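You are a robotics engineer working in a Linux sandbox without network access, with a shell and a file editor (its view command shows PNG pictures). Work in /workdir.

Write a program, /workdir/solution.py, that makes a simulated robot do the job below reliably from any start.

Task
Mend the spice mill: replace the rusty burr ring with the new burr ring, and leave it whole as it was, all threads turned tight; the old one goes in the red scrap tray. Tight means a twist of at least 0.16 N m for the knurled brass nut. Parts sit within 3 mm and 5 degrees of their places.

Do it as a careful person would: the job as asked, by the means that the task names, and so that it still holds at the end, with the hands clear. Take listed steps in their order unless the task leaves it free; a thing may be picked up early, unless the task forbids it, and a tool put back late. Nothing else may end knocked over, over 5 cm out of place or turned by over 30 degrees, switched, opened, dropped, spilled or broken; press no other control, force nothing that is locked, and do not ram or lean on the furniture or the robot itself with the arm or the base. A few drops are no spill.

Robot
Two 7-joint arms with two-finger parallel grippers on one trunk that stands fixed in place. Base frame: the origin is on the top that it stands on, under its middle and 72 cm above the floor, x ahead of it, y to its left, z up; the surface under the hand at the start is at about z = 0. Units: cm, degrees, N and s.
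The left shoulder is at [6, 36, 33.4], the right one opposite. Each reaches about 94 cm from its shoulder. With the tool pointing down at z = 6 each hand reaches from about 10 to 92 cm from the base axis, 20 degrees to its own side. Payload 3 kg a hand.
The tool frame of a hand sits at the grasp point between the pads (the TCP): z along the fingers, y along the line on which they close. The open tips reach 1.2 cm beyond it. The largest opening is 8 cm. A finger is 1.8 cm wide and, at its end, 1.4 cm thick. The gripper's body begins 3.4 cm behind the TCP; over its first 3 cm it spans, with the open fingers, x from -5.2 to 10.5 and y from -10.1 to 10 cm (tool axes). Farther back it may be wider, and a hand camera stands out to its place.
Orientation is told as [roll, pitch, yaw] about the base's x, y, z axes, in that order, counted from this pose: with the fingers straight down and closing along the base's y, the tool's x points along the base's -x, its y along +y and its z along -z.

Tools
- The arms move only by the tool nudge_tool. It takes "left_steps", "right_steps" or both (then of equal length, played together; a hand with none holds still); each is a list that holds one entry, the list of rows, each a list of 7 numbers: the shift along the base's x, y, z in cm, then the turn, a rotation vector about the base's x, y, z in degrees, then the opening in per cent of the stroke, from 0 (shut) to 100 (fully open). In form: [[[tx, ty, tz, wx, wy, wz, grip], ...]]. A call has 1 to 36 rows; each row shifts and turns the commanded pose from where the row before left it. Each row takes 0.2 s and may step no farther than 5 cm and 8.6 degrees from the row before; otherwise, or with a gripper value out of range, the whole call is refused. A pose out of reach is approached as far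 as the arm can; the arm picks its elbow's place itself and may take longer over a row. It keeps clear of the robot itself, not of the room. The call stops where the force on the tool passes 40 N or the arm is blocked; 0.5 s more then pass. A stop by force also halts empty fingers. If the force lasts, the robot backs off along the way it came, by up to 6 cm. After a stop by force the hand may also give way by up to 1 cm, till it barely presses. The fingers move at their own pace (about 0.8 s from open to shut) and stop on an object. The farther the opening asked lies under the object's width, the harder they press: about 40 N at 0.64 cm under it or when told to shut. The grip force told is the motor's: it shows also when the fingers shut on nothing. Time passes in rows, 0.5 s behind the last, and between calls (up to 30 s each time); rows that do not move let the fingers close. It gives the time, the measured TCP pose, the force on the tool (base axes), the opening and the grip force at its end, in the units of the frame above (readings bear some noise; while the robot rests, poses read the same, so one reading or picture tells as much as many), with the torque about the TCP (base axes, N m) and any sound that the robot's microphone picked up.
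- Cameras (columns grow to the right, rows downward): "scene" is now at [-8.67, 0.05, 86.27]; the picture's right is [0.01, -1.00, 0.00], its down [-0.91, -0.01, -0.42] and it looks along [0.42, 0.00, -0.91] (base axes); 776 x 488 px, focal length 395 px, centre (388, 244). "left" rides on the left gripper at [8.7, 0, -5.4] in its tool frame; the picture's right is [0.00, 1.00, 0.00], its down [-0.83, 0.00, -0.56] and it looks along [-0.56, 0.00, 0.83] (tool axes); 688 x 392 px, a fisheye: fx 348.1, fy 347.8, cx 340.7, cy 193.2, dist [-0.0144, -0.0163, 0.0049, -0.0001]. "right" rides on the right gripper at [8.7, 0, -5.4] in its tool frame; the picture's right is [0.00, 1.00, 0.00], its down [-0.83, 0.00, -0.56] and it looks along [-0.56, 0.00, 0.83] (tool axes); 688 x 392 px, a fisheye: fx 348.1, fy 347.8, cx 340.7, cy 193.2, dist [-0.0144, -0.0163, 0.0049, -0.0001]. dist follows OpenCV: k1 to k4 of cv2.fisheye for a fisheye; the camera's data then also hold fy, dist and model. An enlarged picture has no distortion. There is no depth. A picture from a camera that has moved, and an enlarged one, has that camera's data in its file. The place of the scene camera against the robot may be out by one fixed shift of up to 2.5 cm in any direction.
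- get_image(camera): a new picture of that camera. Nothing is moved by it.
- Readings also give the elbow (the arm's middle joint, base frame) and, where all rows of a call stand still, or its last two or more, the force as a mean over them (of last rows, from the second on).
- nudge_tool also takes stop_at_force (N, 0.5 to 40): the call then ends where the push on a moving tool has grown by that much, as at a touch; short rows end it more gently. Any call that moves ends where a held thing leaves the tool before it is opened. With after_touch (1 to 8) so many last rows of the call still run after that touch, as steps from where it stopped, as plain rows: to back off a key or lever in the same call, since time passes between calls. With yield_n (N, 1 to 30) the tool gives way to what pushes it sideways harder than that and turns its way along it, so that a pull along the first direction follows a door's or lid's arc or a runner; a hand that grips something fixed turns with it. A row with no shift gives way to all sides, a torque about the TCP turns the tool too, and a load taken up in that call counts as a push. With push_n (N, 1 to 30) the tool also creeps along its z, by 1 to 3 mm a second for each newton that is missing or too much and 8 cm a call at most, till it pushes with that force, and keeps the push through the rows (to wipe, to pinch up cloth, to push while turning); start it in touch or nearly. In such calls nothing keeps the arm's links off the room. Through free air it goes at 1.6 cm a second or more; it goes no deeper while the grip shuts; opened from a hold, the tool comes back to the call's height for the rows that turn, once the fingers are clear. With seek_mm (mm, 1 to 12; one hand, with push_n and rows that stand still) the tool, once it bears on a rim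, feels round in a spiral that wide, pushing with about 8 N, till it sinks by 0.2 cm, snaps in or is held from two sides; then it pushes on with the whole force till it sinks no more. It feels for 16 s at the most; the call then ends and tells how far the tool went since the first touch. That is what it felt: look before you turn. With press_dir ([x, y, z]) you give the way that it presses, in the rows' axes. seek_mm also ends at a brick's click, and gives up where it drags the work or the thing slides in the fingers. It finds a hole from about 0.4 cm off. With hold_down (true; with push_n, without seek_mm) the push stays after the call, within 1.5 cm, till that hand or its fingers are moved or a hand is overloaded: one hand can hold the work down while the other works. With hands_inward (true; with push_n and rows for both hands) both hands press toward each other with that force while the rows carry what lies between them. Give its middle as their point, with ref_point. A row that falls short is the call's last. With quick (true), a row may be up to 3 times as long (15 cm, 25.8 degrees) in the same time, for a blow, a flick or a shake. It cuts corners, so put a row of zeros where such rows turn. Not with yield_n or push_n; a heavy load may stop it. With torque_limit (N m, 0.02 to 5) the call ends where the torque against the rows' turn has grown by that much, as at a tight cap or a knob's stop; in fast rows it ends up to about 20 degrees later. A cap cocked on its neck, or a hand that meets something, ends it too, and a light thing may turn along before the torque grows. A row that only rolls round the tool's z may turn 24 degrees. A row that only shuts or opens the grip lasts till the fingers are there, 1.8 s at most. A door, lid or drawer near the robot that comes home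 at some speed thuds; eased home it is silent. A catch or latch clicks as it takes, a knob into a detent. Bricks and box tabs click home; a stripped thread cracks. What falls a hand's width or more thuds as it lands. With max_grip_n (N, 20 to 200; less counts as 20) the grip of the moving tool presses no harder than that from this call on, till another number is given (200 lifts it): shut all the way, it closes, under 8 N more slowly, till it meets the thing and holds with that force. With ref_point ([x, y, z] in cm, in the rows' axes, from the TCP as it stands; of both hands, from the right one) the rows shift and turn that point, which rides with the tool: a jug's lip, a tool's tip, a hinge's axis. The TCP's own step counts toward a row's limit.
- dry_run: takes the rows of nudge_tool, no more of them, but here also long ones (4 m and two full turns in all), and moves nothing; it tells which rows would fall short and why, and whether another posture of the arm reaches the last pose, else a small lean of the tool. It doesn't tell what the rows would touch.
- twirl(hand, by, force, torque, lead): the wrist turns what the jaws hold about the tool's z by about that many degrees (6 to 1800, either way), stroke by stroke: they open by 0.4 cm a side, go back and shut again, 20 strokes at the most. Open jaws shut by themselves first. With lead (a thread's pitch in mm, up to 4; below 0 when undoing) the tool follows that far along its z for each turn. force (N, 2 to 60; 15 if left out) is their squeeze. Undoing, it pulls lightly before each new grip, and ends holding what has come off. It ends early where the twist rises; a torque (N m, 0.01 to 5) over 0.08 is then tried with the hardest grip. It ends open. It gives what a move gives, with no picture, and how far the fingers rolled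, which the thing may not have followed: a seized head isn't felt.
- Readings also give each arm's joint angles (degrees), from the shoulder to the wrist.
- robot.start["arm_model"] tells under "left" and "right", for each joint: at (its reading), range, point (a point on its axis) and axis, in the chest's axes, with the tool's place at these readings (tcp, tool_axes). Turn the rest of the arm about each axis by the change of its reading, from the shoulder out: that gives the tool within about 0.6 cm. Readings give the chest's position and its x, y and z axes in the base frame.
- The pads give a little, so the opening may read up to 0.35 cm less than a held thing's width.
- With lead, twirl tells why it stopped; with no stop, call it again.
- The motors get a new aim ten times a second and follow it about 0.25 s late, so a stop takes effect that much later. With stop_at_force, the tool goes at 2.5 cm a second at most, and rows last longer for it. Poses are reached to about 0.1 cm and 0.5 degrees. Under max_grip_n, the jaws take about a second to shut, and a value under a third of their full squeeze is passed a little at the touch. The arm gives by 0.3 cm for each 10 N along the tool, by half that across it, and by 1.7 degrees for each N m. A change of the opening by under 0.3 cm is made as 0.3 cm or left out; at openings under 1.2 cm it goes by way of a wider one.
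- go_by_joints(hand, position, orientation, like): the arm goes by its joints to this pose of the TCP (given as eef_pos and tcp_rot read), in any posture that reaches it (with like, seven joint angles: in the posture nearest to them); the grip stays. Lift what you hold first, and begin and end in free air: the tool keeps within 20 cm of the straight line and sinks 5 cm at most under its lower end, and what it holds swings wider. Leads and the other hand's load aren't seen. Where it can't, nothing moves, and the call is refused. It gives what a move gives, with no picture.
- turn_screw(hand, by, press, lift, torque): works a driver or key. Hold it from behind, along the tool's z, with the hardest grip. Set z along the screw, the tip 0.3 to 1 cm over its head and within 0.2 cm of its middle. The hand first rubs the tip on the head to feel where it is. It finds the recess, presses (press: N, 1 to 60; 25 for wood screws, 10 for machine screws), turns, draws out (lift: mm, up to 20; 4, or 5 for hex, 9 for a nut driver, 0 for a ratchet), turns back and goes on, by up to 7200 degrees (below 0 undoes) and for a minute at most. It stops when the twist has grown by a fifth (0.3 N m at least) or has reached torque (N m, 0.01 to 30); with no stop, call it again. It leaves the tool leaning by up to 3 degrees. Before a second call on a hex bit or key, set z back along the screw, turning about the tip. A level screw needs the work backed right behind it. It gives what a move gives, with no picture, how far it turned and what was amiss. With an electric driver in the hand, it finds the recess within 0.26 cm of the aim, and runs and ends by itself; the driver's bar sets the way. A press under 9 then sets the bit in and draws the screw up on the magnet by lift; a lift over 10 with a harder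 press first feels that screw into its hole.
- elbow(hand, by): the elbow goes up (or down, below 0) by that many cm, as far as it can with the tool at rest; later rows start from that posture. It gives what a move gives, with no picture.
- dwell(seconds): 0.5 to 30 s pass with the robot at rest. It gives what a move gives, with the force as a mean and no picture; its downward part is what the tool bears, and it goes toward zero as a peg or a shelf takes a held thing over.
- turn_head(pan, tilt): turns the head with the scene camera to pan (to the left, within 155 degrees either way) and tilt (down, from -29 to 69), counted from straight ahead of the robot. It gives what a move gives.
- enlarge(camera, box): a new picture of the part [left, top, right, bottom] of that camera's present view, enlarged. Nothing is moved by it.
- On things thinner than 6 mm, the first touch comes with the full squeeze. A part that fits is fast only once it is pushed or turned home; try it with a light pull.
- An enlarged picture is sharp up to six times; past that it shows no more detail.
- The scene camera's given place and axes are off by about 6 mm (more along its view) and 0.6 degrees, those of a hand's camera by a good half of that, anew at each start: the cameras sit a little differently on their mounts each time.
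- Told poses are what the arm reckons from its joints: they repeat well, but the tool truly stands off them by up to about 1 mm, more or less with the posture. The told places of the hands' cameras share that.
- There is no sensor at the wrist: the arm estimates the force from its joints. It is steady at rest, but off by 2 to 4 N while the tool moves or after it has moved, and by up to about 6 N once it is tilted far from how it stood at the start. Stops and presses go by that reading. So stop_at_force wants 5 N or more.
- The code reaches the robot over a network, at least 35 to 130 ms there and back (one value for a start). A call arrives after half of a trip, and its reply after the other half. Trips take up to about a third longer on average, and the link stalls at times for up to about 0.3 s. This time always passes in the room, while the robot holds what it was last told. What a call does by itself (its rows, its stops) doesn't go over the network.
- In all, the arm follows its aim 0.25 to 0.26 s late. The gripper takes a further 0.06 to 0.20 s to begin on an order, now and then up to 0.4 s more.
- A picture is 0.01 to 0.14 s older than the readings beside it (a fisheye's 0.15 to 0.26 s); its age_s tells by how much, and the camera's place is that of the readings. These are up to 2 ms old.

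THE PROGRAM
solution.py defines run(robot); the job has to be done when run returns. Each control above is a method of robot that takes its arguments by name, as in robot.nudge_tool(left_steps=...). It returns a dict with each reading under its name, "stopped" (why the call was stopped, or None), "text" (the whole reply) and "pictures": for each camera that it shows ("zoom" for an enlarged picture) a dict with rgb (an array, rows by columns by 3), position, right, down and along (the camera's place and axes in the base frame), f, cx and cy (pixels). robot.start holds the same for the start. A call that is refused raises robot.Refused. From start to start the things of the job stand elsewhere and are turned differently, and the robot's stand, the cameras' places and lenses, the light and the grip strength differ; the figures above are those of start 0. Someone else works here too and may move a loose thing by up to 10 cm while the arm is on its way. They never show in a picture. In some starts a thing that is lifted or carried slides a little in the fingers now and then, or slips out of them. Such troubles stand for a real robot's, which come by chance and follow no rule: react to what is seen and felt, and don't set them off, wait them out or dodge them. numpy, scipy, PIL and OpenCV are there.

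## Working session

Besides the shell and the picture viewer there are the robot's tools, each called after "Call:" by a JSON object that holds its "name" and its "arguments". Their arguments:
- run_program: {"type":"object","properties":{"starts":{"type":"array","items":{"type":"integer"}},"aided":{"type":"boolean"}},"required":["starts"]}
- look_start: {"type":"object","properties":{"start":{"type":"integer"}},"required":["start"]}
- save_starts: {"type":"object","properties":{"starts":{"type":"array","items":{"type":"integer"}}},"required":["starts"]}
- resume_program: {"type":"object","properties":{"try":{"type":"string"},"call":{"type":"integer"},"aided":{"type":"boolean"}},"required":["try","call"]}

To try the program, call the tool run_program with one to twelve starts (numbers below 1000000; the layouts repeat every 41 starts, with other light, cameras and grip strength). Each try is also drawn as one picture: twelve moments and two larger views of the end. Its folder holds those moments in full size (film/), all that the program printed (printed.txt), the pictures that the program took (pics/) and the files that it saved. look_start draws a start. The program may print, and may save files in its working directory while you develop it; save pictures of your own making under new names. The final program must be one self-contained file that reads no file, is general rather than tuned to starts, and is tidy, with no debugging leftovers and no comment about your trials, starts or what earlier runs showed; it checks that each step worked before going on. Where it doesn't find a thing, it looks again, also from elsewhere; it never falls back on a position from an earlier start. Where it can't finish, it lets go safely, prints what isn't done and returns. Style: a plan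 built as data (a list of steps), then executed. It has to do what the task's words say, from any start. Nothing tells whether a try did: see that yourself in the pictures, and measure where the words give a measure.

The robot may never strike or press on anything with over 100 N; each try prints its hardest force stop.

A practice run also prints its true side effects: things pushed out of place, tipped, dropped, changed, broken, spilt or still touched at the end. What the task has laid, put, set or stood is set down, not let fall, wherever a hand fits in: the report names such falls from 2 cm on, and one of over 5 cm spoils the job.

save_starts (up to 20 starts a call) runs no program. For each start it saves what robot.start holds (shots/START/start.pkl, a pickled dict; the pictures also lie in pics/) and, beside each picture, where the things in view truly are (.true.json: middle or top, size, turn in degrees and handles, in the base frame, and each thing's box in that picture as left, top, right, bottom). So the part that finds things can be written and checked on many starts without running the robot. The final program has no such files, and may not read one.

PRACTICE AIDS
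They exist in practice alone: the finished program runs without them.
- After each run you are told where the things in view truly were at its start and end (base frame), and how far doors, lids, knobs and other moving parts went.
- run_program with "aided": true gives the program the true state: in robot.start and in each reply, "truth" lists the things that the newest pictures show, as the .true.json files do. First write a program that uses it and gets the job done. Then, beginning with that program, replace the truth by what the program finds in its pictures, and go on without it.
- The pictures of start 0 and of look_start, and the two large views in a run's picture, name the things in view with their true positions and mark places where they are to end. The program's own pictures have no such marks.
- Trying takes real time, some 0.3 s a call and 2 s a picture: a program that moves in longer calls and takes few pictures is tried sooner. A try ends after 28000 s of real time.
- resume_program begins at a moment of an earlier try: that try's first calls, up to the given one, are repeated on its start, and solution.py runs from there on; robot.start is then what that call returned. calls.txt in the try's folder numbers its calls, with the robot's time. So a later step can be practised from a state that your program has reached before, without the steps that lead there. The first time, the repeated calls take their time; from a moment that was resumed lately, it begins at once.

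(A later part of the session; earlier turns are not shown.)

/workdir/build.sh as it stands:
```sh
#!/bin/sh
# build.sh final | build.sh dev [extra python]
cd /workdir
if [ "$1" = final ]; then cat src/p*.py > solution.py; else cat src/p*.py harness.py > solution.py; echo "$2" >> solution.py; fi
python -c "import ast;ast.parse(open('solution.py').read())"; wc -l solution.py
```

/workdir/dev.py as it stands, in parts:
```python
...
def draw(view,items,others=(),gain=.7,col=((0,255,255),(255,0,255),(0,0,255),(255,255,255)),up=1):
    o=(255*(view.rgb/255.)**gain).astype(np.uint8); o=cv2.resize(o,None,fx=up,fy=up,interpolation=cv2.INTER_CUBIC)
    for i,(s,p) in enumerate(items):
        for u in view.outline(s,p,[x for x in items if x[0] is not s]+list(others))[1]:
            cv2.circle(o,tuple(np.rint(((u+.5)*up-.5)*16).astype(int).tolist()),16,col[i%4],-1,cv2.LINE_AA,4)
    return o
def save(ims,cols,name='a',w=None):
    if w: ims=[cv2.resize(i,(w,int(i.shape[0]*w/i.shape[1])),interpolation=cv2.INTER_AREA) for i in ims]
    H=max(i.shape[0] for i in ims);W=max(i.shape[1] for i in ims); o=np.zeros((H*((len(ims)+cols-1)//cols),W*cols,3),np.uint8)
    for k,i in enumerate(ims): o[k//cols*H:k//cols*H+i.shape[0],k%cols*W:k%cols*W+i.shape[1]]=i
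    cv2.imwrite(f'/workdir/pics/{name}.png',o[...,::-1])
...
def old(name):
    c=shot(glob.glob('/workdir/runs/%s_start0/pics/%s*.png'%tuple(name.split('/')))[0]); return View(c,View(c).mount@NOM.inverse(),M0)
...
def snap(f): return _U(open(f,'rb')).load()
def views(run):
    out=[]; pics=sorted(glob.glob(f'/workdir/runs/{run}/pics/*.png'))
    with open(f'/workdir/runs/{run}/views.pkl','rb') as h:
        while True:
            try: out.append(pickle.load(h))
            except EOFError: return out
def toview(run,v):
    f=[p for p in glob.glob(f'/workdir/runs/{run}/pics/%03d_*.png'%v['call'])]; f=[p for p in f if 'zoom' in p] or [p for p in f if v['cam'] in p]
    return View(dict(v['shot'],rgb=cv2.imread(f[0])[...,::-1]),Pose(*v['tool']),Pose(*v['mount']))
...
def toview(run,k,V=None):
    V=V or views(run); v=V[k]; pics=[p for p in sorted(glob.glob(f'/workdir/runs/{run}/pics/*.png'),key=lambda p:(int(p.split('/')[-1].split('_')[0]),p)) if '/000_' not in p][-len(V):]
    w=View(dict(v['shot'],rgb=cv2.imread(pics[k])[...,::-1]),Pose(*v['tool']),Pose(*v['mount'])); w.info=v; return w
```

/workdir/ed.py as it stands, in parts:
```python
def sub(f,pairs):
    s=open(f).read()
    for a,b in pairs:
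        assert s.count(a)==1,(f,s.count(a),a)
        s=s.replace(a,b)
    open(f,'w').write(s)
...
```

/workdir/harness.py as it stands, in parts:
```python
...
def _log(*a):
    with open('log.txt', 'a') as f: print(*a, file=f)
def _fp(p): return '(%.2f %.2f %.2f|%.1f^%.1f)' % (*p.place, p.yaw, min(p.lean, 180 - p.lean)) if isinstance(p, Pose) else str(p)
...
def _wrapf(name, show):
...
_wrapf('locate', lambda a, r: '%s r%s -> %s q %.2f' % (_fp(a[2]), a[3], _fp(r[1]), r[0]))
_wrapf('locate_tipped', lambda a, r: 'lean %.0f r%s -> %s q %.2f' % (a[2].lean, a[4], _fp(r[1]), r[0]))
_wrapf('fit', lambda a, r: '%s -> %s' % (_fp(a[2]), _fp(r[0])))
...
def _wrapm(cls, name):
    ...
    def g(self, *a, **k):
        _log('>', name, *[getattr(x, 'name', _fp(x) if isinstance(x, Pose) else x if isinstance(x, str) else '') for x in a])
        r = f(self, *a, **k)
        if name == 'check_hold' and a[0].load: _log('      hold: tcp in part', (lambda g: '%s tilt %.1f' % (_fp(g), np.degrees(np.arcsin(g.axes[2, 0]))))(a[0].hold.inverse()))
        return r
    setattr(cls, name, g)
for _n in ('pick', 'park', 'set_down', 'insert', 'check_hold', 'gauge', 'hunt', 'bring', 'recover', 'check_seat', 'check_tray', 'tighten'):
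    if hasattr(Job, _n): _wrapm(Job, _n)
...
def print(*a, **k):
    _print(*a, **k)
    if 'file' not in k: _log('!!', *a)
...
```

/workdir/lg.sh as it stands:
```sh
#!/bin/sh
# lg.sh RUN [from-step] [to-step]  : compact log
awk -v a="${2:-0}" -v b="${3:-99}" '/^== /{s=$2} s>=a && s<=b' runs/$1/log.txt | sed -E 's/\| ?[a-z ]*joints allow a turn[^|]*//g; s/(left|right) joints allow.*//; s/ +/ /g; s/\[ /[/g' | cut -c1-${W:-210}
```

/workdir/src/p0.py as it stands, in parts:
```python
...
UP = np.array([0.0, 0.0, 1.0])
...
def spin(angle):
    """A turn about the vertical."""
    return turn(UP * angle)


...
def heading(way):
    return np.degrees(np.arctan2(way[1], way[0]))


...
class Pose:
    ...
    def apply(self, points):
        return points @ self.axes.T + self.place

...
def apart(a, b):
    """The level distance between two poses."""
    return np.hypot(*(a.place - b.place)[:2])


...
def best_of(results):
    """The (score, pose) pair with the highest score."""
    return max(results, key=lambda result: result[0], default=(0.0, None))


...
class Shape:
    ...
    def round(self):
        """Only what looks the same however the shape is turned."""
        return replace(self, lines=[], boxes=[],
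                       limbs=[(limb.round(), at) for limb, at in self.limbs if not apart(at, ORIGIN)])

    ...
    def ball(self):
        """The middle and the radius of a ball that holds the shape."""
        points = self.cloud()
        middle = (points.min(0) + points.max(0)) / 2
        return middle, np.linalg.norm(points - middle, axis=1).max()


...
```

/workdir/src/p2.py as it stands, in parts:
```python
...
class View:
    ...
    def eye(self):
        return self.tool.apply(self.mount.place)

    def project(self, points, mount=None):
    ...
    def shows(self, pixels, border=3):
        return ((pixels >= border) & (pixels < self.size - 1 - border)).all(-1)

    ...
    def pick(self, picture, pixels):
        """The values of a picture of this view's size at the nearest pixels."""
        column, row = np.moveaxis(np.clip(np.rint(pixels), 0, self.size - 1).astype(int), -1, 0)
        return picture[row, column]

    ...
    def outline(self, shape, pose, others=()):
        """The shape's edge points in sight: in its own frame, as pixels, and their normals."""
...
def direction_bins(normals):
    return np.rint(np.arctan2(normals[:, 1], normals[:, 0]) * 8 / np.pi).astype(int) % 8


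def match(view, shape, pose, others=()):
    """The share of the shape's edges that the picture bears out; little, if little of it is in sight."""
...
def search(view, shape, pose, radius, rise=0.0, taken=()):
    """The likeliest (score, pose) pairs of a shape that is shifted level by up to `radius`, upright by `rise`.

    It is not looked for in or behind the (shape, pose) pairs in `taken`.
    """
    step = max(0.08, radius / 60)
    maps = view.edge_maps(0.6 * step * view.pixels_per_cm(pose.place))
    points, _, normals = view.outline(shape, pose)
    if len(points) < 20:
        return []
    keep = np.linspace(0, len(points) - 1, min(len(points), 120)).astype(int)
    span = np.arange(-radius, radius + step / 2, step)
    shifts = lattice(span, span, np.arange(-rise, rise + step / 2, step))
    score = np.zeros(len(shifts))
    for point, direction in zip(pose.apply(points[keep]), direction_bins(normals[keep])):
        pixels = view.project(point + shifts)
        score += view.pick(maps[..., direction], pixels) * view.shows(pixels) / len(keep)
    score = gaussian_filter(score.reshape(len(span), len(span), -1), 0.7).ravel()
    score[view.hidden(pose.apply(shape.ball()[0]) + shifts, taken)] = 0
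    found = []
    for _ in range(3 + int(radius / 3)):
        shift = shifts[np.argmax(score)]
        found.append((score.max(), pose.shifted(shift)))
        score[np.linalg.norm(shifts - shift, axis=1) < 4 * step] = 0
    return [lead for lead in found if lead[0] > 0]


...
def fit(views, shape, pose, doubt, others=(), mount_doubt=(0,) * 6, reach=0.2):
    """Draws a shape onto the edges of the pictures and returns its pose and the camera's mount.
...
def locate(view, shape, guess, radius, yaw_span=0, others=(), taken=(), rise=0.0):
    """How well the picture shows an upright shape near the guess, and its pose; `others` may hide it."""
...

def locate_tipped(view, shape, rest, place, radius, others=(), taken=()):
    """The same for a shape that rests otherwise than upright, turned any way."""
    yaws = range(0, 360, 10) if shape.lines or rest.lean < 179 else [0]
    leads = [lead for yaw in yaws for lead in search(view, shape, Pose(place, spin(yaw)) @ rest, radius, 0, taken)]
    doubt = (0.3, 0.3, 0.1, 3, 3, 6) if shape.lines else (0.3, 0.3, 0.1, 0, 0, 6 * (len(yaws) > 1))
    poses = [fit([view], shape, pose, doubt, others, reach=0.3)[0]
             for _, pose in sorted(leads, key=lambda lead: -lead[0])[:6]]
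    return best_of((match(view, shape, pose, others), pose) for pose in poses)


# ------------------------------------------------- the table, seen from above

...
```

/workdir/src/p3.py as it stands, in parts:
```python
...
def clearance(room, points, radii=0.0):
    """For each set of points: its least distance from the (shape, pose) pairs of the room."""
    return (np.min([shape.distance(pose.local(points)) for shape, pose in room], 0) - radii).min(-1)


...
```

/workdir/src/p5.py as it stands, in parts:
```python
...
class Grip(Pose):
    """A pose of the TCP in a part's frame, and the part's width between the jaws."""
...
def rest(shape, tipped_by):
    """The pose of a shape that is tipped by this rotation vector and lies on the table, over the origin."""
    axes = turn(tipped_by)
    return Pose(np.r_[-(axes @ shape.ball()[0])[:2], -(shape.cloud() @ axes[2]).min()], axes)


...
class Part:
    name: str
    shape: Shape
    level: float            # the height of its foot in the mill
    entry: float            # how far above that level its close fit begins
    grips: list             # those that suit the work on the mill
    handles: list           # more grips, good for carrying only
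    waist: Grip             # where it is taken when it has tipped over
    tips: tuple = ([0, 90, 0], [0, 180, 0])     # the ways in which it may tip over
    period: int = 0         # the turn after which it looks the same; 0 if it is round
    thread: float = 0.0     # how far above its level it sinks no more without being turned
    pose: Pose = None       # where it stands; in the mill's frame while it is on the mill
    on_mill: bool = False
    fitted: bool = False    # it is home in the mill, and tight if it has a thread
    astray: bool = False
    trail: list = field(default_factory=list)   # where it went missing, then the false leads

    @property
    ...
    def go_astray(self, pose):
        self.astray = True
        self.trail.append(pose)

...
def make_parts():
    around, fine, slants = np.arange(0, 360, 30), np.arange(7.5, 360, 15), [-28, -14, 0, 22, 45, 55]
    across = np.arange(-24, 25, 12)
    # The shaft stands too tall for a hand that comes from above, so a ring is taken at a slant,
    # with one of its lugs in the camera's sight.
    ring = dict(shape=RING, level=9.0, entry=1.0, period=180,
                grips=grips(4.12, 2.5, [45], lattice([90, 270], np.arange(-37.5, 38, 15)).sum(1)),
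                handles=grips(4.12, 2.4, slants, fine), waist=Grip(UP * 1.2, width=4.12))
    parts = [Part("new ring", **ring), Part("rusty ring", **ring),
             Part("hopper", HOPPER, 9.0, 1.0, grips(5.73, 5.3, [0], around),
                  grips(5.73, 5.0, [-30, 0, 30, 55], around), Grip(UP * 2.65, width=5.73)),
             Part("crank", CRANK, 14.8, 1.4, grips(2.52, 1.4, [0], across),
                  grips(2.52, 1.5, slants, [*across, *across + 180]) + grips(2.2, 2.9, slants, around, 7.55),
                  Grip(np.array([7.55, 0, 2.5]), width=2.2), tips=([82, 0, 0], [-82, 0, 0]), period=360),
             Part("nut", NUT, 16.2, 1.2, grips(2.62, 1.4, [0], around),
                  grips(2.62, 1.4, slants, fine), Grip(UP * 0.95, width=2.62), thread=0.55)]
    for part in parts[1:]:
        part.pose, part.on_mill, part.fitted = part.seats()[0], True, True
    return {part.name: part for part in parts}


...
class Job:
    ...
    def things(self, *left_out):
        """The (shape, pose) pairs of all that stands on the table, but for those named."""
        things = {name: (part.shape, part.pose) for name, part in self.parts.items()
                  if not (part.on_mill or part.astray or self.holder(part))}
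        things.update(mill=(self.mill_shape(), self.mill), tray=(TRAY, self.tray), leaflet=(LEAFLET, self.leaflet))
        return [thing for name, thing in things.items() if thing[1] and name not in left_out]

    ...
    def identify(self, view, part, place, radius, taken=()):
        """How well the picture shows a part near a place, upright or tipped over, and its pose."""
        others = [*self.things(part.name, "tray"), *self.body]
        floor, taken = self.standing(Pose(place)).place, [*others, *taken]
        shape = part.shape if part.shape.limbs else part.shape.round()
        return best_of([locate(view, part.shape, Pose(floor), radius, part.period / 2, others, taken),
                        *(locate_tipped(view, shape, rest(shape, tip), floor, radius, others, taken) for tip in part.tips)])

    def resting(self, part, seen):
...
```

```bash
cd /workdir; cat ed.py; python - <<'E'
from ed import *
sub('src/p2.py','''def locate_tipped(view, shape, rest, place, radius, others=(), taken=()):
    """The same for a shape that rests otherwise than upright, turned any way."""''','''def locate_tipped(view, shape, rest, place, radius, others=(), taken=()):
    """The likeliest (match, pose) pairs of a shape that rests otherwise than upright, turned any way."""''')
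sub('src/p2.py','''    return best_of((match(view, shape, pose, others), pose) for pose in poses)


# ---''','''    return [(match(view, shape, pose, others), pose) for pose in poses]


def evidence(view, shape, pose, others=()):
    """By how many edge points the picture speaks for a pose rather than against it."""
    return (match(view, shape, pose, others) - 0.3) * len(view.outline(shape, pose, others)[0]) if pose else -np.inf


# ---''')
sub('src/p5.py','''        shape = part.shape if part.shape.limbs else part.shape.round()
        return best_of([locate(view, part.shape, Pose(floor), radius, part.period / 2, others, taken),
                        *(locate_tipped(view, shape, rest(shape, tip), floor, radius, others, taken) for tip in part.tips)])
''','''        shape = part.shape if part.shape.limbs else replace(part.shape.round(), rims=[*part.shape.rims, *part.marks])
        found = [locate(view, part.shape, Pose(floor), radius, part.period / 2, others, taken)]
        for tip in part.tips:
            found += locate_tipped(view, shape, rest(shape, tip), floor, radius, others, taken)
        return max(found, key=lambda result: evidence(view, shape, result[1], others))
''')
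sub('src/p5.py','''    period: int = 0 ''','''    marks: tuple = ()       # more rims, which tell its two ends apart
    period: int = 0 ''')
sub('src/p5.py','''Grip(UP * 2.65, width=5.73)),''','''Grip(UP * 2.65, width=5.73),
                  marks=((2.56, 0), (2.88, 0), (2.93, 0.65), (1.65, 2.27), (1.65, 2.58), (2.56, 3.54), (2.95, 4.8))),''')
sub('src/p5.py','''Grip(UP * 0.95, width=2.62), thread=0.55)]''','''Grip(UP * 0.95, width=2.62),
                  marks=((0.4, 0), (0.87, 0), (0.87, 0.4)), thread=0.55)]''')
s=open('harness.py').read()
s=s.replace("_wrapf('locate_tipped', lambda a, r: 'lean %.0f r%s -> %s q %.2f' % (a[2].lean, a[4], _fp(r[1]), r[0]))","_wrapf('locate_tipped', lambda a, r: 'lean %.0f r%.0f -> %s q %.2f' % (a[2].lean, a[4], _fp(best_of(r)[1]), best_of(r)[0]))\n_wrapf('evidence', lambda a, r: 'match %.0f' % r)")
s=s.replace("        if name == 'check_hold'","        if name == 'identify': _log('      -> %s lean %.0f way %.0f q %.2f' % (_fp(r[1]), r[1].lean, heading(r[1].axes[:, 2]), r[0]) if r[1] else None)\n        if name == 'check_hold'")
s=s.replace("'check_tray', 'tighten')","'identify', 'tighten')")
open('harness.py','w').write(s)
E
cat > t43.py <<'E'
from t29 import *
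from multiprocessing import Pool
run='025_start153'; V=views(run)
def load(f):
    job=snap(f'runs/{run}/{f}')[0]; old,job.parts=job.parts,make_parts()
    for n,p in job.parts.items():
        for k in ('pose','on_mill','fitted','astray','trail'): setattr(p,k,getattr(old[n],k))
    return job
A,B=load('tipped.pkl'),load('inverted.pkl')
T={'nut':((21.9,1.2,1.3),90,-60),'new ring':((21.2,-10.3,2.0),90,60),'hopper':((33.2,-26.1,2.9),90,0),'inv':((12.7,-1.8,1.1),180,0),'unut':((19,-4.8,1),0,0),'uring':((40.8,-12.9,1.1),0,0),'uhop':((37.1,-25.9,2.7),0,0),'crank':((34.2,-6.1,1.9),0,0)}
N={'inv':'new ring','unut':'nut','uring':'new ring','uhop':'hopper'}
cases=[(A,k,n,15) for k0,n in ((15,'new ring'),(16,'hopper'),(17,'crank'),(18,'nut')) for k in (k0,k0+4,k0+8)]+[(B,k,'inv',15) for k in (35,39,43)]
cases+=[(A,4,'nut',3.5),(A,27,'nut',3.5),(A,28,'nut',3.5),(A,9,'new ring',4.7),(A,30,'new ring',4.7),(A,14,'hopper',5.9),(B,34,'inv',4.7),(A,0,'unut',3.5),(A,5,'uring',4.7),(A,10,'uhop',5.9)]
def one(i):
    job,k,n,r=cases[i]; w=toview(run,k,V); part=job.parts[N.get(n,n)]; c,lean,way=T[n]; c=np.array(c)
    if n[0]=='u': job=load('step7.pkl'); part=job.parts[N[n]]
    t=time.process_time(); q,p=job.identify(w,part,c+np.array([2,-1,0])*r/5,r)
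    return '%2d %-5s %-8s q %.2f'%(k,V[k]['cam'],n,q)+(' err %.2f lean %3.0f/%3d way %4.0f/%d'%(np.linalg.norm((p.apply(part.shape.ball()[0])-c)[:2]),p.lean,lean,heading(p.axes[:,2]),way) if p else '')+' %.0fs'%(time.process_time()-t)
with Pool(4) as pool: print('\n'.join(pool.map(one,range(len(cases)),1)))
E
nproc; time python t43.py
```

```text
def sub(f,pairs):
    s=open(f).read()
    for a,b in pairs:
        assert s.count(a)==1,(f,s.count(a),a)
        s=s.replace(a,b)
    open(f,'w').write(s)
def between(f,a,b,new):
    s=open(f).read(); i=s.index(a); j=s.index(b,i); open(f,'w').write(s[:i]+new+s[j:])
2
15 left  new ring q 0.66 err 0.44 lean  90/ 90 way   60/60 8s
19 right new ring q 0.53 err 15.60 lean  90/ 90 way  176/60 8s
23 scene new ring q 0.00 7s
16 left  hopper   q 0.70 err 0.66 lean  90/ 90 way -178/0 7s
20 right hopper   q 0.54 err 0.45 lean  90/ 90 way   -1/0 7s
24 scene hopper   q 0.00 7s
17 left  crank    q 0.74 err 0.49 lean   0/  0 way    0/0 15s
21 right crank    q 0.75 err 0.70 lean   0/  0 way    0/0 15s
25 scene crank    q 0.00 13s
18 left  nut      q 0.81 err 0.55 lean  90/ 90 way  -60/-60 6s
22 right nut      q 0.75 err 0.61 lean  90/ 90 way  -60/-60 6s
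26 scene nut      q 0.00 6s
35 left  inv      q 0.68 err 0.54 lean 180/180 way    0/0 9s
39 right inv      q 0.74 err 0.72 lean 180/180 way    0/0 8s
43 scene inv      q 0.00 7s
 4 left  nut      q 0.87 err 0.22 lean  90/ 90 way  -60/-60 3s
27 right nut      q 0.76 err 0.18 lean  90/ 90 way  120/-60 3s
28 right nut      q 0.77 err 0.27 lean  90/ 90 way  -61/-60 3s
 9 left  new ring q 0.71 err 0.06 lean  90/ 90 way   60/60 7s
30 left  new ring q 0.58 err 0.05 lean  90/ 90 way   58/60 7s
14 left  hopper   q 0.79 err 0.11 lean  90/ 90 way   -1/0 6s
34 left  inv      q 0.79 err 0.14 lean 180/180 way    0/0 6s
 0 left  unut     q 0.82 err 0.07 lean   0/  0 way    0/0 3s
 5 left  uring    q 0.85 err 0.03 lean   0/  0 way    0/0 6s
10 left  uhop     q 0.90 err 0.05 lean   0/  0 way    0/0 5sTraceback (most recent call last):
  File "<stdin>", line 2, in <module>
TypeError: sub() takes 2 positional arguments but 3 were given

real	1m31.630s
user	3m0.319s
sys	0m0.742s
```

```bash
cd /workdir; python - <<'E'
from ed import *
sub('src/p2.py',[('''    """The same for a shape that rests otherwise than upright, turned any way."""''','''    """The likeliest (match, pose) pairs of a shape that rests otherwise than upright, turned any way."""'''),
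('''    return best_of((match(view, shape, pose, others), pose) for pose in poses)


# ---''','''    return [(match(view, shape, pose, others), pose) for pose in poses]


def evidence(view, shape, pose, others=()):
    """By how many edge points the picture speaks for a pose rather than against it."""
    return (match(view, shape, pose, others) - 0.3) * len(view.outline(shape, pose, others)[0]) if pose else -np.inf


# ---''')])
sub('src/p5.py',[('''        shape = part.shape if part.shape.limbs else part.shape.round()
        return best_of([locate(view, part.shape, Pose(floor), radius, part.period / 2, others, taken),
                        *(locate_tipped(view, shape, rest(shape, tip), floor, radius, others, taken) for tip in part.tips)])
''','''        shape = part.shape if part.shape.limbs else replace(part.shape.round(), rims=[*part.shape.rims, *part.marks])
        found = [locate(view, part.shape, Pose(floor), radius, part.period / 2, others, taken)]
        for tip in part.tips:
            found += locate_tipped(view, shape, rest(shape, tip), floor, radius, others, taken)
        return max(found, key=lambda result: evidence(view, shape, result[1], others))
'''),
('''        others = [*self.things(part.name, "tray"), *self.body]
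''','''        others = [*self.things(part.name, "tray"), *(piece for piece in self.body if clearance([piece], view.eye[None]))]
'''),
('''    period: int = 0 ''','''    marks: tuple = ()       # more rims, which tell its two ends apart
    period: int = 0 '''),
('''Grip(UP * 2.65, width=5.73)),''','''Grip(UP * 2.65, width=5.73),
                  marks=((2.56, 0), (2.88, 0), (2.93, 0.65), (1.65, 2.27), (1.65, 2.58), (2.56, 3.54), (2.95, 4.8))),'''),
('''Grip(UP * 0.95, width=2.62), thread=0.55)]''','''Grip(UP * 0.95, width=2.62),
                  marks=((0.4, 0), (0.87, 0), (0.87, 0.4)), thread=0.55)]''')])
s=open('harness.py').read()
s=s.replace("_wrapf('locate_tipped', lambda a, r: 'lean %.0f r%s -> %s q %.2f' % (a[2].lean, a[4], _fp(r[1]), r[0]))","_wrapf('locate_tipped', lambda a, r: 'lean %.0f r%.0f -> %s q %.2f' % (a[2].lean, a[4], _fp(best_of(r)[1]), best_of(r)[0]))\n_wrapf('evidence', lambda a, r: 'match %.0f' % r)")
s=s.replace("        if name == 'check_hold'","        if name == 'identify': _log('      -> %s lean %.0f way %.0f q %.2f' % (_fp(r[1]), r[1].lean, heading(r[1].axes[:, 2]), r[0]) if r[1] else None)\n        if name == 'check_hold'")
s=s.replace("'check_tray', 'tighten')","'identify', 'tighten')")
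open('harness.py','w').write(s)
E
sed -i 's/Pool(4)/Pool(2)/' t43.py; export OMP_NUM_THREADS=1; time python t43.py
```

```text
15 left  new ring q 0.66 err 0.44 lean  90/ 90 way   60/60 7s
19 right new ring q 0.52 err 15.60 lean  90/ 90 way   -5/60 7s
23 scene new ring q 0.65 err 1.32 lean  90/ 90 way   60/60 7s
16 left  hopper   q 0.68 err 0.60 lean  90/ 90 way   -1/0 6s
20 right hopper   q 0.59 err 0.46 lean  90/ 90 way   -1/0 6s
24 scene hopper   q 0.65 err 1.54 lean  90/ 90 way   -1/0 6s
17 left  crank    q 0.74 err 0.49 lean   0/  0 way    0/0 12s
21 right crank    q 0.75 err 0.70 lean   0/  0 way    0/0 12s
25 scene crank    q 0.75 err 1.24 lean   0/  0 way    0/0 12s
18 left  nut      q 0.46 err 0.47 lean 180/ 90 way    0/-60 7s
22 right nut      q 0.76 err 0.61 lean  90/ 90 way  -60/-60 6s
26 scene nut      q 0.57 err 17.31 lean  90/ 90 way   70/-60 6s
35 left  inv      q 0.68 err 0.54 lean 180/180 way    0/0 7s
39 right inv      q 0.74 err 0.72 lean 180/180 way    0/0 7s
43 scene inv      q 0.71 err 1.26 lean 180/180 way    0/0 6s
 4 left  nut      q 0.83 err 0.20 lean  90/ 90 way  -60/-60 3s
27 right nut      q 0.64 err 0.10 lean  90/ 90 way  -58/-60 3s
28 right nut      q 0.77 err 0.27 lean  90/ 90 way  -61/-60 3s
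 9 left  new ring q 0.71 err 0.06 lean  90/ 90 way   60/60 7s
30 left  new ring q 0.58 err 0.05 lean  90/ 90 way   58/60 7s
14 left  hopper   q 0.78 err 0.06 lean  90/ 90 way   -1/0 6s
34 left  inv      q 0.79 err 0.14 lean 180/180 way    0/0 6s
 0 left  unut     q 0.82 err 0.07 lean   0/  0 way    0/0 4s
 5 left  uring    q 0.85 err 0.03 lean   0/  0 way    0/0 7s
10 left  uhop     q 0.90 err 0.05 lean   0/  0 way    0/0 7s
real	1m26.331s
user	2m48.389s
sys	0m0.481s
```

```bash
cd /workdir; sed -i 's/^with Pool/if __name__=="__main__":\n  with Pool/' t43.py; cat > t44.py <<'E'
from t43 import *
ims=[]
for k,n in ((18,'nut'),(26,'nut'),(19,'new ring')):
    job=A; w=toview(run,k,V); part=job.parts[n]; c=np.array(T[n][0]); place=c*[1,1,0]+[6,-3,0]
    others=[*job.things(part.name,'tray'),*(p for p in job.body if clearance([p],w.eye[None]))]
    for shape in (part.shape.round(),replace(part.shape.round(),rims=[*part.shape.rims,*part.marks])):
        r=rest(shape,[0,90,0])
        leads=sorted([l for yaw in range(0,360,10) for l in search(w,shape,Pose(place,spin(yaw))@r,15,0,others)],key=lambda l:-l[0])
        print(k,[(round(float(s),2),int(apart(p,Pose(c))),int(heading(p.axes[:,2]))) for s,p in leads[:14]])
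        print('   first true',next(((i,s) for i,(s,p) in enumerate(leads) if apart(p,Pose(c))<3),None))
    ims.append(draw(w,[(shape,leads[0][1])]))
save(ims,3,w=500)
E
OMP_NUM_THREADS=1 python t44.py
```

```text
18 [(0.6, 1, -59), (0.59, 0, 119), (0.58, 1, -50), (0.57, 11, 59), (0.57, 9, -120), (0.55, 0, 130), (0.55, 15, 29), (0.54, 9, -130), (0.53, 11, 70), (0.52, 0, 140), (0.52, 1, -40), (0.52, 11, 50), (0.51, 9, -109), (0.51, 0, 109)]
   first true (0, np.float64(0.5957836742912609))
18 [(0.72, 20, -149), (0.69, 16, -149), (0.68, 17, -149), (0.67, 17, -149), (0.67, 21, -149), (0.65, 16, -149), (0.65, 16, -140), (0.64, 17, -149), (0.64, 21, -140), (0.64, 16, -149), (0.64, 16, -140), (0.62, 17, -140), (0.61, 16, -140), (0.61, 20, -140)]
   first true (16, np.float64(0.5934812947956158))
26 [(0.46, 9, -30), (0.45, 10, 150), (0.44, 9, -19), (0.44, 10, 160), (0.42, 12, 180), (0.42, 12, 170), (0.41, 12, -160), (0.4, 18, 89), (0.4, 11, -149), (0.4, 12, -170), (0.39, 11, 19), (0.39, 11, 0), (0.39, 15, 19), (0.39, 10, -10)]
   first true (38, np.float64(0.3522017174646891))
26 [(0.56, 17, 89), (0.53, 17, 80), (0.51, 17, 89), (0.48, 8, 70), (0.47, 18, 70), (0.47, 17, 80), (0.47, 18, 89), (0.47, 15, -80), (0.46, 16, 89), (0.46, 17, -80), (0.46, 18, 80), (0.46, 17, -90), (0.45, 17, -69), (0.45, 8, 80)]
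   first true (27, np.float64(0.42087752432920456))
19 [(0.61, 16, -10), (0.59, 18, 170), (0.53, 17, 170), (0.52, 15, 0), (0.52, 15, -10), (0.52, 16, 170), (0.51, 15, -10), (0.51, 16, 0), (0.51, 1, 59), (0.5, 17, -10), (0.5, 18, 170), (0.49, 1, -120), (0.48, 17, 180), (0.48, 18, 150)]
   first true (8, np.float64(0.5050069728027671))
19 [(0.61, 16, -10), (0.59, 18, 170), (0.53, 17, 170), (0.52, 15, 0), (0.52, 15, -10), (0.52, 16, 170), (0.51, 15, -10), (0.51, 16, 0), (0.51, 1, 59), (0.5, 17, -10), (0.5, 18, 170), (0.49, 1, -120), (0.48, 17, 180), (0.48, 18, 150)]
   first true (8, np.float64(0.5050069728027671))
```

View /workdir/pics/a.png

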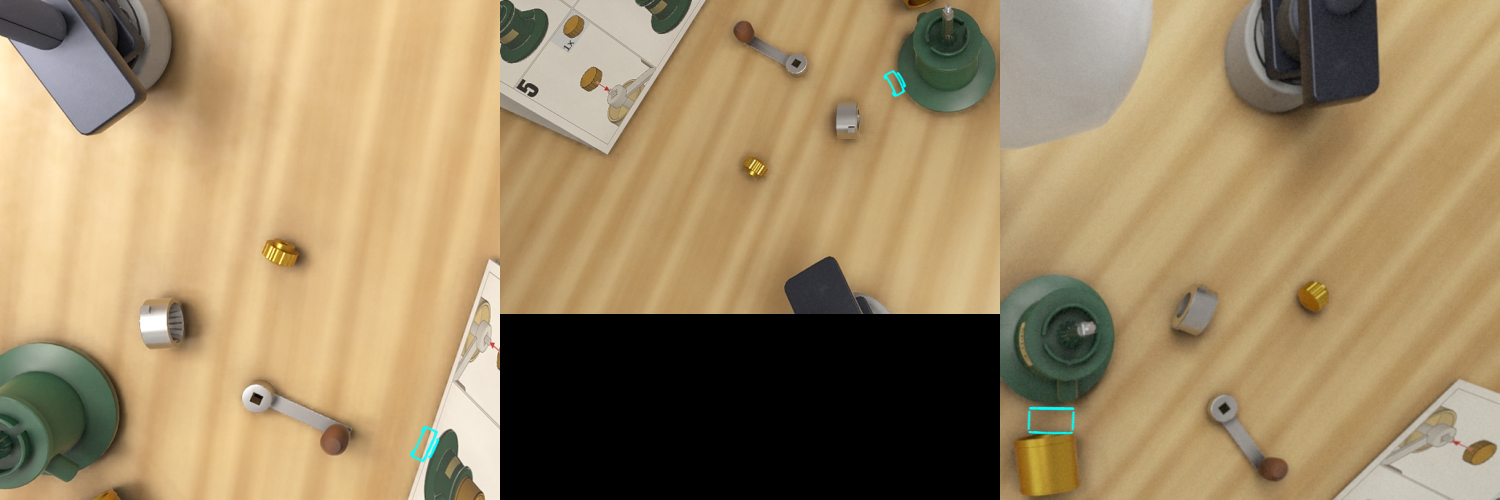

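```bash
cd /workdir; python - <<'E'
from ed import *
sub('src/p2.py',[('''    score = np.zeros(len(shifts))
    for point, direction in zip(pose.apply(points[keep]), direction_bins(normals[keep])):
        pixels = view.project(point + shifts)
        score += view.pick(maps[..., direction], pixels) * view.shows(pixels) / len(keep)
''','''    score, directions = np.zeros(len(shifts)), direction_bins(normals[keep])
    weights = np.bincount(directions)[directions] ** -0.5       # one long edge alone is not to count for much
    for point, direction, weight in zip(pose.apply(points[keep]), directions, weights / weights.sum()):
        pixels = view.project(point + shifts)
        score += view.pick(maps[..., direction], pixels) * view.shows(pixels) * weight
'''),
('''    poses = [fit([view], shape, pose, doubt, others, reach=0.3)[0]
             for _, pose in sorted(leads, key=lambda lead: -lead[0])[:6]]
''','''    poses = []
    for _, pose in sorted(leads, key=lambda lead: -lead[0]):
        if len(poses) < 4 + radius and sum(apart(pose, other) < 2.5 for other in poses) < 4:
            poses.append(pose)
    poses = [fit([view], shape, pose, doubt, others, reach=0.3)[0] for pose in poses]
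''')])
E
export OMP_NUM_THREADS=1; time python t43.py
```

```text
15 left  new ring q 0.66 err 0.44 lean  90/ 90 way   60/60 7s
19 right new ring q 0.68 err 0.66 lean  90/ 90 way   60/60 7s
23 scene new ring q 0.65 err 1.32 lean  90/ 90 way   60/60 7s
16 left  hopper   q 0.68 err 0.60 lean  90/ 90 way   -1/0 7s
20 right hopper   q 0.59 err 0.46 lean  90/ 90 way   -1/0 7s
24 scene hopper   q 0.65 err 1.54 lean  90/ 90 way   -1/0 6s
17 left  crank    q 0.74 err 0.49 lean   0/  0 way    0/0 13s
21 right crank    q 0.75 err 0.70 lean   0/  0 way    0/0 13s
25 scene crank    q 0.75 err 1.24 lean   0/  0 way    0/0 12s
18 left  nut      q 0.60 err 0.44 lean  90/ 90 way  131/-60 7s
22 right nut      q 0.76 err 0.61 lean  90/ 90 way  -60/-60 6s
26 scene nut      q 0.55 err 1.49 lean  90/ 90 way   37/-60 6s
35 left  inv      q 0.68 err 0.54 lean 180/180 way    0/0 7s
39 right inv      q 0.74 err 0.72 lean 180/180 way    0/0 7s
43 scene inv      q 0.71 err 1.26 lean 180/180 way    0/0 8s
 4 left  nut      q 0.83 err 0.20 lean  90/ 90 way  -60/-60 4s
27 right nut      q 0.64 err 0.10 lean  90/ 90 way  -59/-60 4s
28 right nut      q 0.77 err 0.27 lean  90/ 90 way  -61/-60 4s
 9 left  new ring q 0.71 err 0.06 lean  90/ 90 way   60/60 7s
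30 left  new ring q 0.58 err 0.05 lean  90/ 90 way   58/60 7s
14 left  hopper   q 0.78 err 0.06 lean  90/ 90 way   -1/0 7s
34 left  inv      q 0.79 err 0.14 lean 180/180 way    0/0 7s
 0 left  unut     q 0.82 err 0.07 lean   0/  0 way    0/0 4s
 5 left  uring    q 0.85 err 0.03 lean   0/  0 way    0/0 7s
10 left  uhop     q 0.90 err 0.05 lean   0/  0 way    0/0 7s
real	1m33.507s
user	3m1.027s
sys	0m0.510s
```

```bash
cd /workdir; tail -3 runs/025_start153/calls.txt | cut -c1-150; python - <<'E'
from dev import *
j=snap('runs/025_start153/inverted.pkl'); print(j[1:])
E
cat > hooks.py <<'E'
def _lose(job):
    for name in ('nut', 'new ring', 'hopper'):
        part = job.parts[name]; part.trail = []
        part.go_astray(Pose(part.pose.place + [4, 3, 8]))
E
./build.sh dev "$(cat hooks.py)
RESUME='/workdir/runs/025_start153/inverted.pkl'; HOOKS={7:_lose}"
```

```text
325 721.1 s enlarge
326 722.1 s dwell
327 722.3 s enlarge
(7, 327)
1825 solution.py
```

Call:
{"name": "resume_program", "arguments": {"try": "025_start153", "call": 327, "aided": true}}

```text
start 153: the program ran to its end; ended at 1389 s after 246 calls; force stops 0; side effects: none; picture: runs/026_start153/film.png
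truly, at the start (base frame, cm): green spice mill middle [21.8, -23.8, 8.6], turned 2.0 degrees; new burr ring middle [40.8, -12.9, 1.1], turned 98.0 degrees; brass hopper middle [21.8, -23.8, 11.7], turned 2.0 degrees; steel crank middle [25.5, -23.7, 16.7], turned 2.0 degrees; knurled brass nut middle [21.8, -23.8, 17.1], turned 2.0 degrees; rusty burr ring middle [21.8, -23.8, 10.1], turned 2.0 degrees; scrap top [61.1, -42.7, 0.4], turned -78.0 degrees; leaflet middle [52.5, 4.6, 13.3], turned -52.0 degrees
truly, at the end (base frame, cm): green spice mill middle [21.8, -23.8, 8.6], turned 2.0 degrees; new burr ring middle [21.8, -23.8, 10.1], turned -178.0 degrees; brass hopper middle [21.8, -23.7, 11.7], turned 136.0 degrees; steel crank middle [25.5, -24.0, 16.7], turned -4.0 degrees; knurled brass nut middle [21.8, -23.8, 17.1], turned -3.0 degrees; rusty burr ring middle [61.5, -42.6, 1.5], turned -96.0 degrees; scrap top [61.2, -42.7, 0.4], turned -78.0 degrees
done 1388.6
```

```bash
cd /workdir; W=170 ./lg.sh 026_start153 7 99 | grep -v 'enlarge\|get_image\|fit (\|match\|dwell\|locate\|go_by\|nudge\|twirl' | head -120
```

```text
== 7 put the new ring in the mill calls 327
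 truth green spi [21.8, -23.8, 8.6] 2.0; new burr [12.7, -1.8, 1.1] 105.0^180; brass hop [33.2, -26.1, 2.9] 89.0^90; steel cra [34.2, -6.1, 1.9] 30.0; knurled b [21.9, 1.
> recover new ring
> hunt new ring (16.56 1.23 10.25|-0.0^0.0) 
> identify new ring 
 -> (12.24 -1.66 2.22|-0.0^0.0) lean 180 way 0 q 0.67
> identify new ring 
 -> (13.00 -2.47 2.23|-0.0^0.0) lean 180 way 0 q 0.72
> identify new ring 
 -> (12.44 -0.57 2.17|-0.0^0.0) lean 180 way 0 q 0.71
> recover hopper
> hunt hopper (34.45 -23.03 10.87|-0.0^0.0) 
> identify hopper 
 -> (30.05 -25.89 2.86|-0.7^90.0) lean 90 way -1 q 0.66
> identify hopper 
 -> (30.76 -26.49 2.82|-0.9^90.0) lean 90 way -1 q 0.59
> identify hopper 
 -> (30.04 -24.62 2.84|-0.8^90.0) lean 90 way -1 q 0.64
> recover nut
> hunt nut (26.48 3.37 9.35|-0.0^0.0) 
> identify nut 
 -> (20.99 2.21 1.37|-59.4^90.0) lean 90 way -59 q 0.66
> identify nut 
 -> (21.71 1.36 1.33|-59.6^90.0) lean 90 way -60 q 0.77
> identify nut 
 -> (21.15 3.25 1.36|-62.3^90.0) lean 90 way -62 q 0.76
> bring left new ring 
> pick left new ring 
> identify new ring 
 -> (12.62 -1.81 2.14|-0.0^0.0) lean 180 way 0 q 0.61
> check_hold left
 hold: tcp in part (-0.12 -0.07 0.65|-148.8^28.0) tilt 28.0
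> park left left 
> check_hold left
 hold: tcp in part (-0.12 -0.07 0.65|-148.9^28.0) tilt 28.0
> set_down left (13.57 0.67 2.67|159.9^73.0)
> identify new ring 
 -> (13.86 -0.05 2.01|151.3^90.0) lean 90 way 151 q 0.65
> pick left new ring 
> identify new ring 
 -> (13.83 -0.08 2.02|149.7^90.0) lean 90 way 150 q 0.63
> check_hold left
 hold: tcp in part (-0.39 -0.00 1.13|-0.0^80.3) tilt -80.2
> park left left 
> check_hold left
 hold: tcp in part (-0.40 -0.01 1.15|-0.1^80.2) tilt -80.2
> set_down left (42.03 -16.99 1.99|-0.1^71.8)
> identify new ring 
 -> (42.72 -17.02 2.13|-5.6^90.0) lean 90 way -6 q 0.62
> pick left new ring 
> identify new ring 
 -> (42.76 -17.11 2.07|-3.5^90.0) lean 90 way -3 q 0.72
> check_hold left
 hold: tcp in part (-0.51 0.00 1.15|180.0^81.5) tilt 81.5
> park left left 
> check_hold left
 hold: tcp in part (-0.54 -0.00 1.18|-179.8^81.5) tilt 81.5
> set_down left (16.31 6.46 1.69|119.7^53.5)
> identify new ring 
 -> (16.54 5.40 0.06|-27.4^0.0) lean 0 way 0 q 0.77
> pick left new ring 
> check_hold left
 hold: tcp in part (-0.02 -0.03 2.50|-127.5^45.0) tilt 45.0
> check_hold left
 hold: tcp in part (-0.01 -0.03 2.51|-127.4^45.0) tilt 45.0
> insert left (21.78 -23.80 9.00|-178.9^0.0)
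> check_hold left
 hold: tcp in part (-0.01 -0.04 2.57|-127.7^45.0) tilt 45.0
> check_seat left new ring
== 8 put the hopper back calls 440
 truth green spi [21.8, -23.8, 8.6] 2.0; new burr [21.8, -23.9, 10.1] -178.0; brass hop [33.2, -26.1, 2.9] 89.0^90; steel cra [34.2, -6.1, 1.9] 30.0; knurled b [21.9, 1.2
> bring left hopper 
> pick left hopper 
> identify hopper 
 -> (30.50 -26.04 2.88|-0.9^90.0) lean 90 way -1 q 0.81
> check_hold left
 hold: tcp in part (-0.68 -0.00 3.38|-0.0^45.0) tilt -45.0
> park left left 
> check_hold left
 hold: tcp in part (-0.69 -0.00 3.35|-0.0^45.0) tilt -45.0
> set_down left (39.72 -19.84 0.84|-30.0^17.0)
> identify hopper 
 -> (40.08 -20.39 -0.02|-0.0^0.0) lean 0 way 0 q 0.84
> pick left hopper 
> check_hold left
 hold: tcp in part (0.03 0.05 5.36|-120.0^0.0) tilt 0.0
> check_hold left
 hold: tcp in part (0.03 0.07 5.37|-120.0^0.0) tilt -0.0
> insert left (21.78 -23.80 9.00|1.1^0.0)
> check_hold left
 hold: tcp in part (0.03 0.07 5.37|-120.0^0.0) tilt -0.0
> check_seat left hopper
== 9 put the crank back calls 490
 truth green spi [21.8, -23.8, 8.6] 2.0; new burr [21.8, -23.8, 10.1] -178.0; brass hop [21.8, -23.7, 11.7] 136.0; steel cra [34.2, -6.1, 1.9] 30.0; knurled b [21.9, 1.2,
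> bring left crank 
> pick left crank 
> check_hold left
 hold: tcp in part (-0.07 0.01 1.42|-22.5^0.0) tilt -0.0
> check_hold left
 hold: tcp in part (-0.06 0.01 1.41|-22.8^0.0) tilt -0.0
> insert left (21.78 -23.80 14.80|1.1^0.0)
> check_hold left
 hold: tcp in part (-0.06 0.01 1.42|-22.8^0.0) tilt -0.0
> check_seat left crank
== 10 screw the nut on tight calls 518
 truth green spi [21.8, -23.8, 8.6] 2.0; new burr [21.8, -23.8, 10.1] -178.0; brass hop [21.8, -23.7, 11.7] 136.0; steel cra [25.6, -23.7, 16.4] 2.0^5; knurled b [21.9, 1
> bring left nut 
> pick left nut 
> identify nut 
 -> (21.35 2.11 1.44|-60.1^90.0) lean 90 way -60 q 0.92
> check_hold left
 hold: tcp in part (-0.21 -0.04 1.22|0.0^45.0) tilt -45.0
> park left left 
> check_hold left
 hold: tcp in part (-0.22 -0.01 1.22|0.0^45.0) tilt -45.0
> set_down left (28.12 -5.08 0.40|150.0^17.0)
> identify nut 
 -> (28.06 -4.97 -0.05|-0.0^0.0) lean 0 way 0 q 0.79
> pick left nut 
> check_hold left
```

View /workdir/runs/026_start153/film.png

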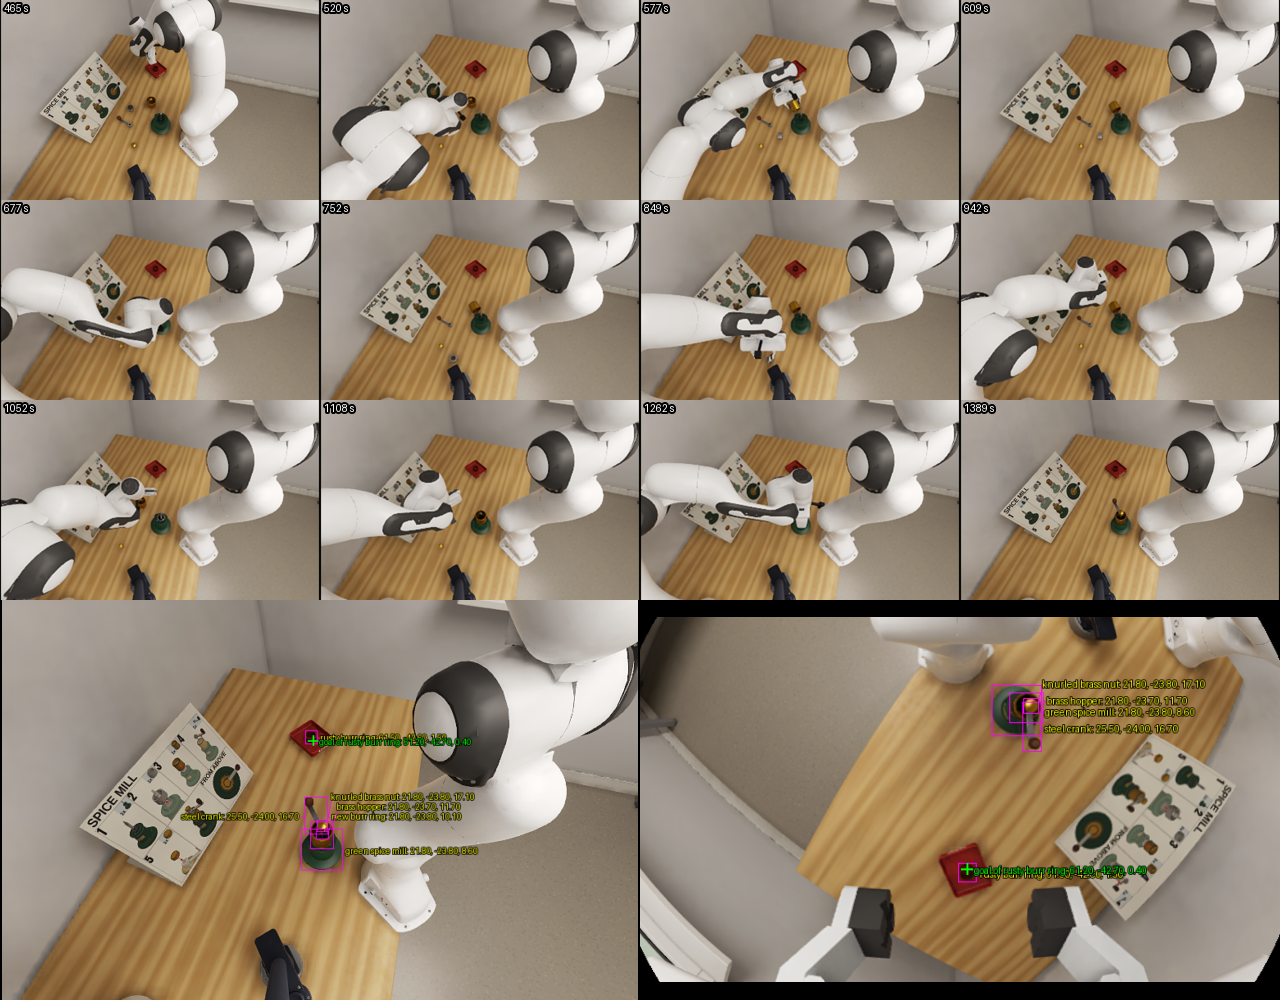

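```bash
cd /workdir; for r in runs/0{18,19,20,21,22,23,24,26}_*; do [ -f $r/log.txt ] || continue; if grep -q '^== 11' $r/log.txt; then echo "$r"; grep -A1 '^== \(3\|10\|11\) ' $r/log.txt | grep truth | python -c "
import sys,re
for l in sys.stdin: print('    ',[(n,v) for n,v in re.findall(r'(green|steel|knurl|new b)[^\[]*(\[[^;]*);',l)])
"; fi; done 2>&1 | cut -c1-200
```

```text
runs/022_start153
     [('green', '[21.8, -23.8, 8.6] 2.0'), ('new b', '[40.8, -12.9, 1.1] 98.0'), ('steel', '[25.5, -23.7, 16.7] 2.0'), ('knurl', '[21.8, -23.8, 17.1] 2.0')]
     [('green', '[21.8, -23.8, 8.6] 2.0'), ('new b', '[21.8, -23.8, 10.1] 2.0'), ('steel', '[25.6, -23.7, 16.4] 2.0^5'), ('knurl', '[19.0, -4.8, 1.0] -128.0')]
     [('green', '[21.7, -23.8, 8.6] 2.0'), ('new b', '[21.8, -23.8, 10.1] 2.0'), ('steel', '[25.4, -23.7, 16.7] 1.0'), ('knurl', '[21.7, -23.8, 17.1] 85.0')]
runs/024_start140
     [('green', '[25.7, -11.5, 8.6] -73.0'), ('new b', '[36.3, -45.7, 1.1] -51.0'), ('steel', '[26.8, -15.1, 16.7] -73.0'), ('knurl', '[25.7, -11.5, 17.1] -73.0')]
     [('green', '[25.7, -11.5, 8.6] -72.0'), ('new b', '[25.8, -11.5, 10.1] 108.0'), ('steel', '[26.9, -15.1, 16.4] -72.0^5'), ('knurl', '[39.9, -19.9, 1.0] -83.0')]
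     [('green', '[25.7, -11.5, 8.6] -72.0'), ('new b', '[25.8, -11.5, 10.1] 108.0'), ('steel', '[26.8, -15.0, 16.7] -73.0'), ('knurl', '[25.7, -11.5, 17.1] 90.0')]
runs/024_start159
     [('green', '[22.1, -21.7, 8.6] -1.0'), ('new b', '[41.3, -24.7, 1.1] 70.0'), ('steel', '[25.8, -21.8, 16.7] -1.0'), ('knurl', '[22.1, -21.7, 17.1] -1.0')]
     [('green', '[22.1, -21.8, 8.6] 0.0'), ('new b', '[22.1, -21.8, 10.1] -179.0'), ('steel', '[25.9, -21.7, 16.4] 0.0^5'), ('knurl', '[15.9, -7.9, 1.0] 112.0')]
     [('green', '[22.1, -21.7, 8.6] 0.0'), ('new b', '[22.1, -21.7, 10.1] -179.0'), ('steel', '[25.8, -21.8, 16.7] -1.0'), ('knurl', '[22.1, -21.7, 17.1] 177.0')]
runs/024_start189
     [('green', '[21.7, -27.4, 8.6] -38.0'), ('new b', '[31.4, -19.1, 1.1] 39.0'), ('steel', '[24.7, -29.7, 16.7] -38.0'), ('knurl', '[21.7, -27.4, 17.1] -38.0')]
     [('green', '[21.7, -27.4, 8.6] -38.0'), ('new b', '[21.8, -27.4, 10.1] 141.0'), ('steel', '[24.8, -29.8, 16.4] -38.0^5'), ('knurl', '[13.0, -10.9, 1.0] 22.0')]
     [('green', '[21.7, -27.4, 8.6] -38.0'), ('new b', '[21.7, -27.4, 10.1] 141.0'), ('steel', '[24.6, -29.7, 16.7] -39.0'), ('knurl', '[21.7, -27.4, 17.1] -71.0')]
runs/024_start191
     [('green', '[23.2, -21.8, 8.6] -135.0'), ('new b', '[37.0, -17.4, 1.1] 43.0'), ('steel', '[20.6, -24.5, 16.7] -135.0'), ('knurl', '[23.2, -21.8, 17.1] -135.0')]
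     [('green', '[23.2, -21.8, 8.6] -135.0'), ('new b', '[23.2, -21.8, 10.1] -134.0'), ('steel', '[20.5, -24.5, 16.4] -135.0^5'), ('knurl', '[21.7, -2.0, 1.0] 111.0')]
     [('green', '[23.2, -21.8, 8.6] -135.0'), ('new b', '[23.2, -21.8, 10.1] -135.0'), ('steel', '[20.6, -24.4, 16.7] -136.0'), ('knurl', '[23.2, -21.8, 17.1] -139.0')]
runs/026_start153
     [('green', '[21.8, -23.8, 8.6] 2.0'), ('new b', '[21.8, -23.8, 10.1] -178.0'), ('steel', '[25.6, -23.7, 16.4] 2.0^5'), ('knurl', '[21.9, 1.2, 1.3] 29.0^90')]
     [('green', '[21.8, -23.8, 8.6] 2.0'), ('new b', '[21.8, -23.8, 10.1] -178.0'), ('steel', '[25.5, -24.0, 16.7] -4.0'), ('knurl', '[21.8, -23.8, 17.1] -3.0')]
```

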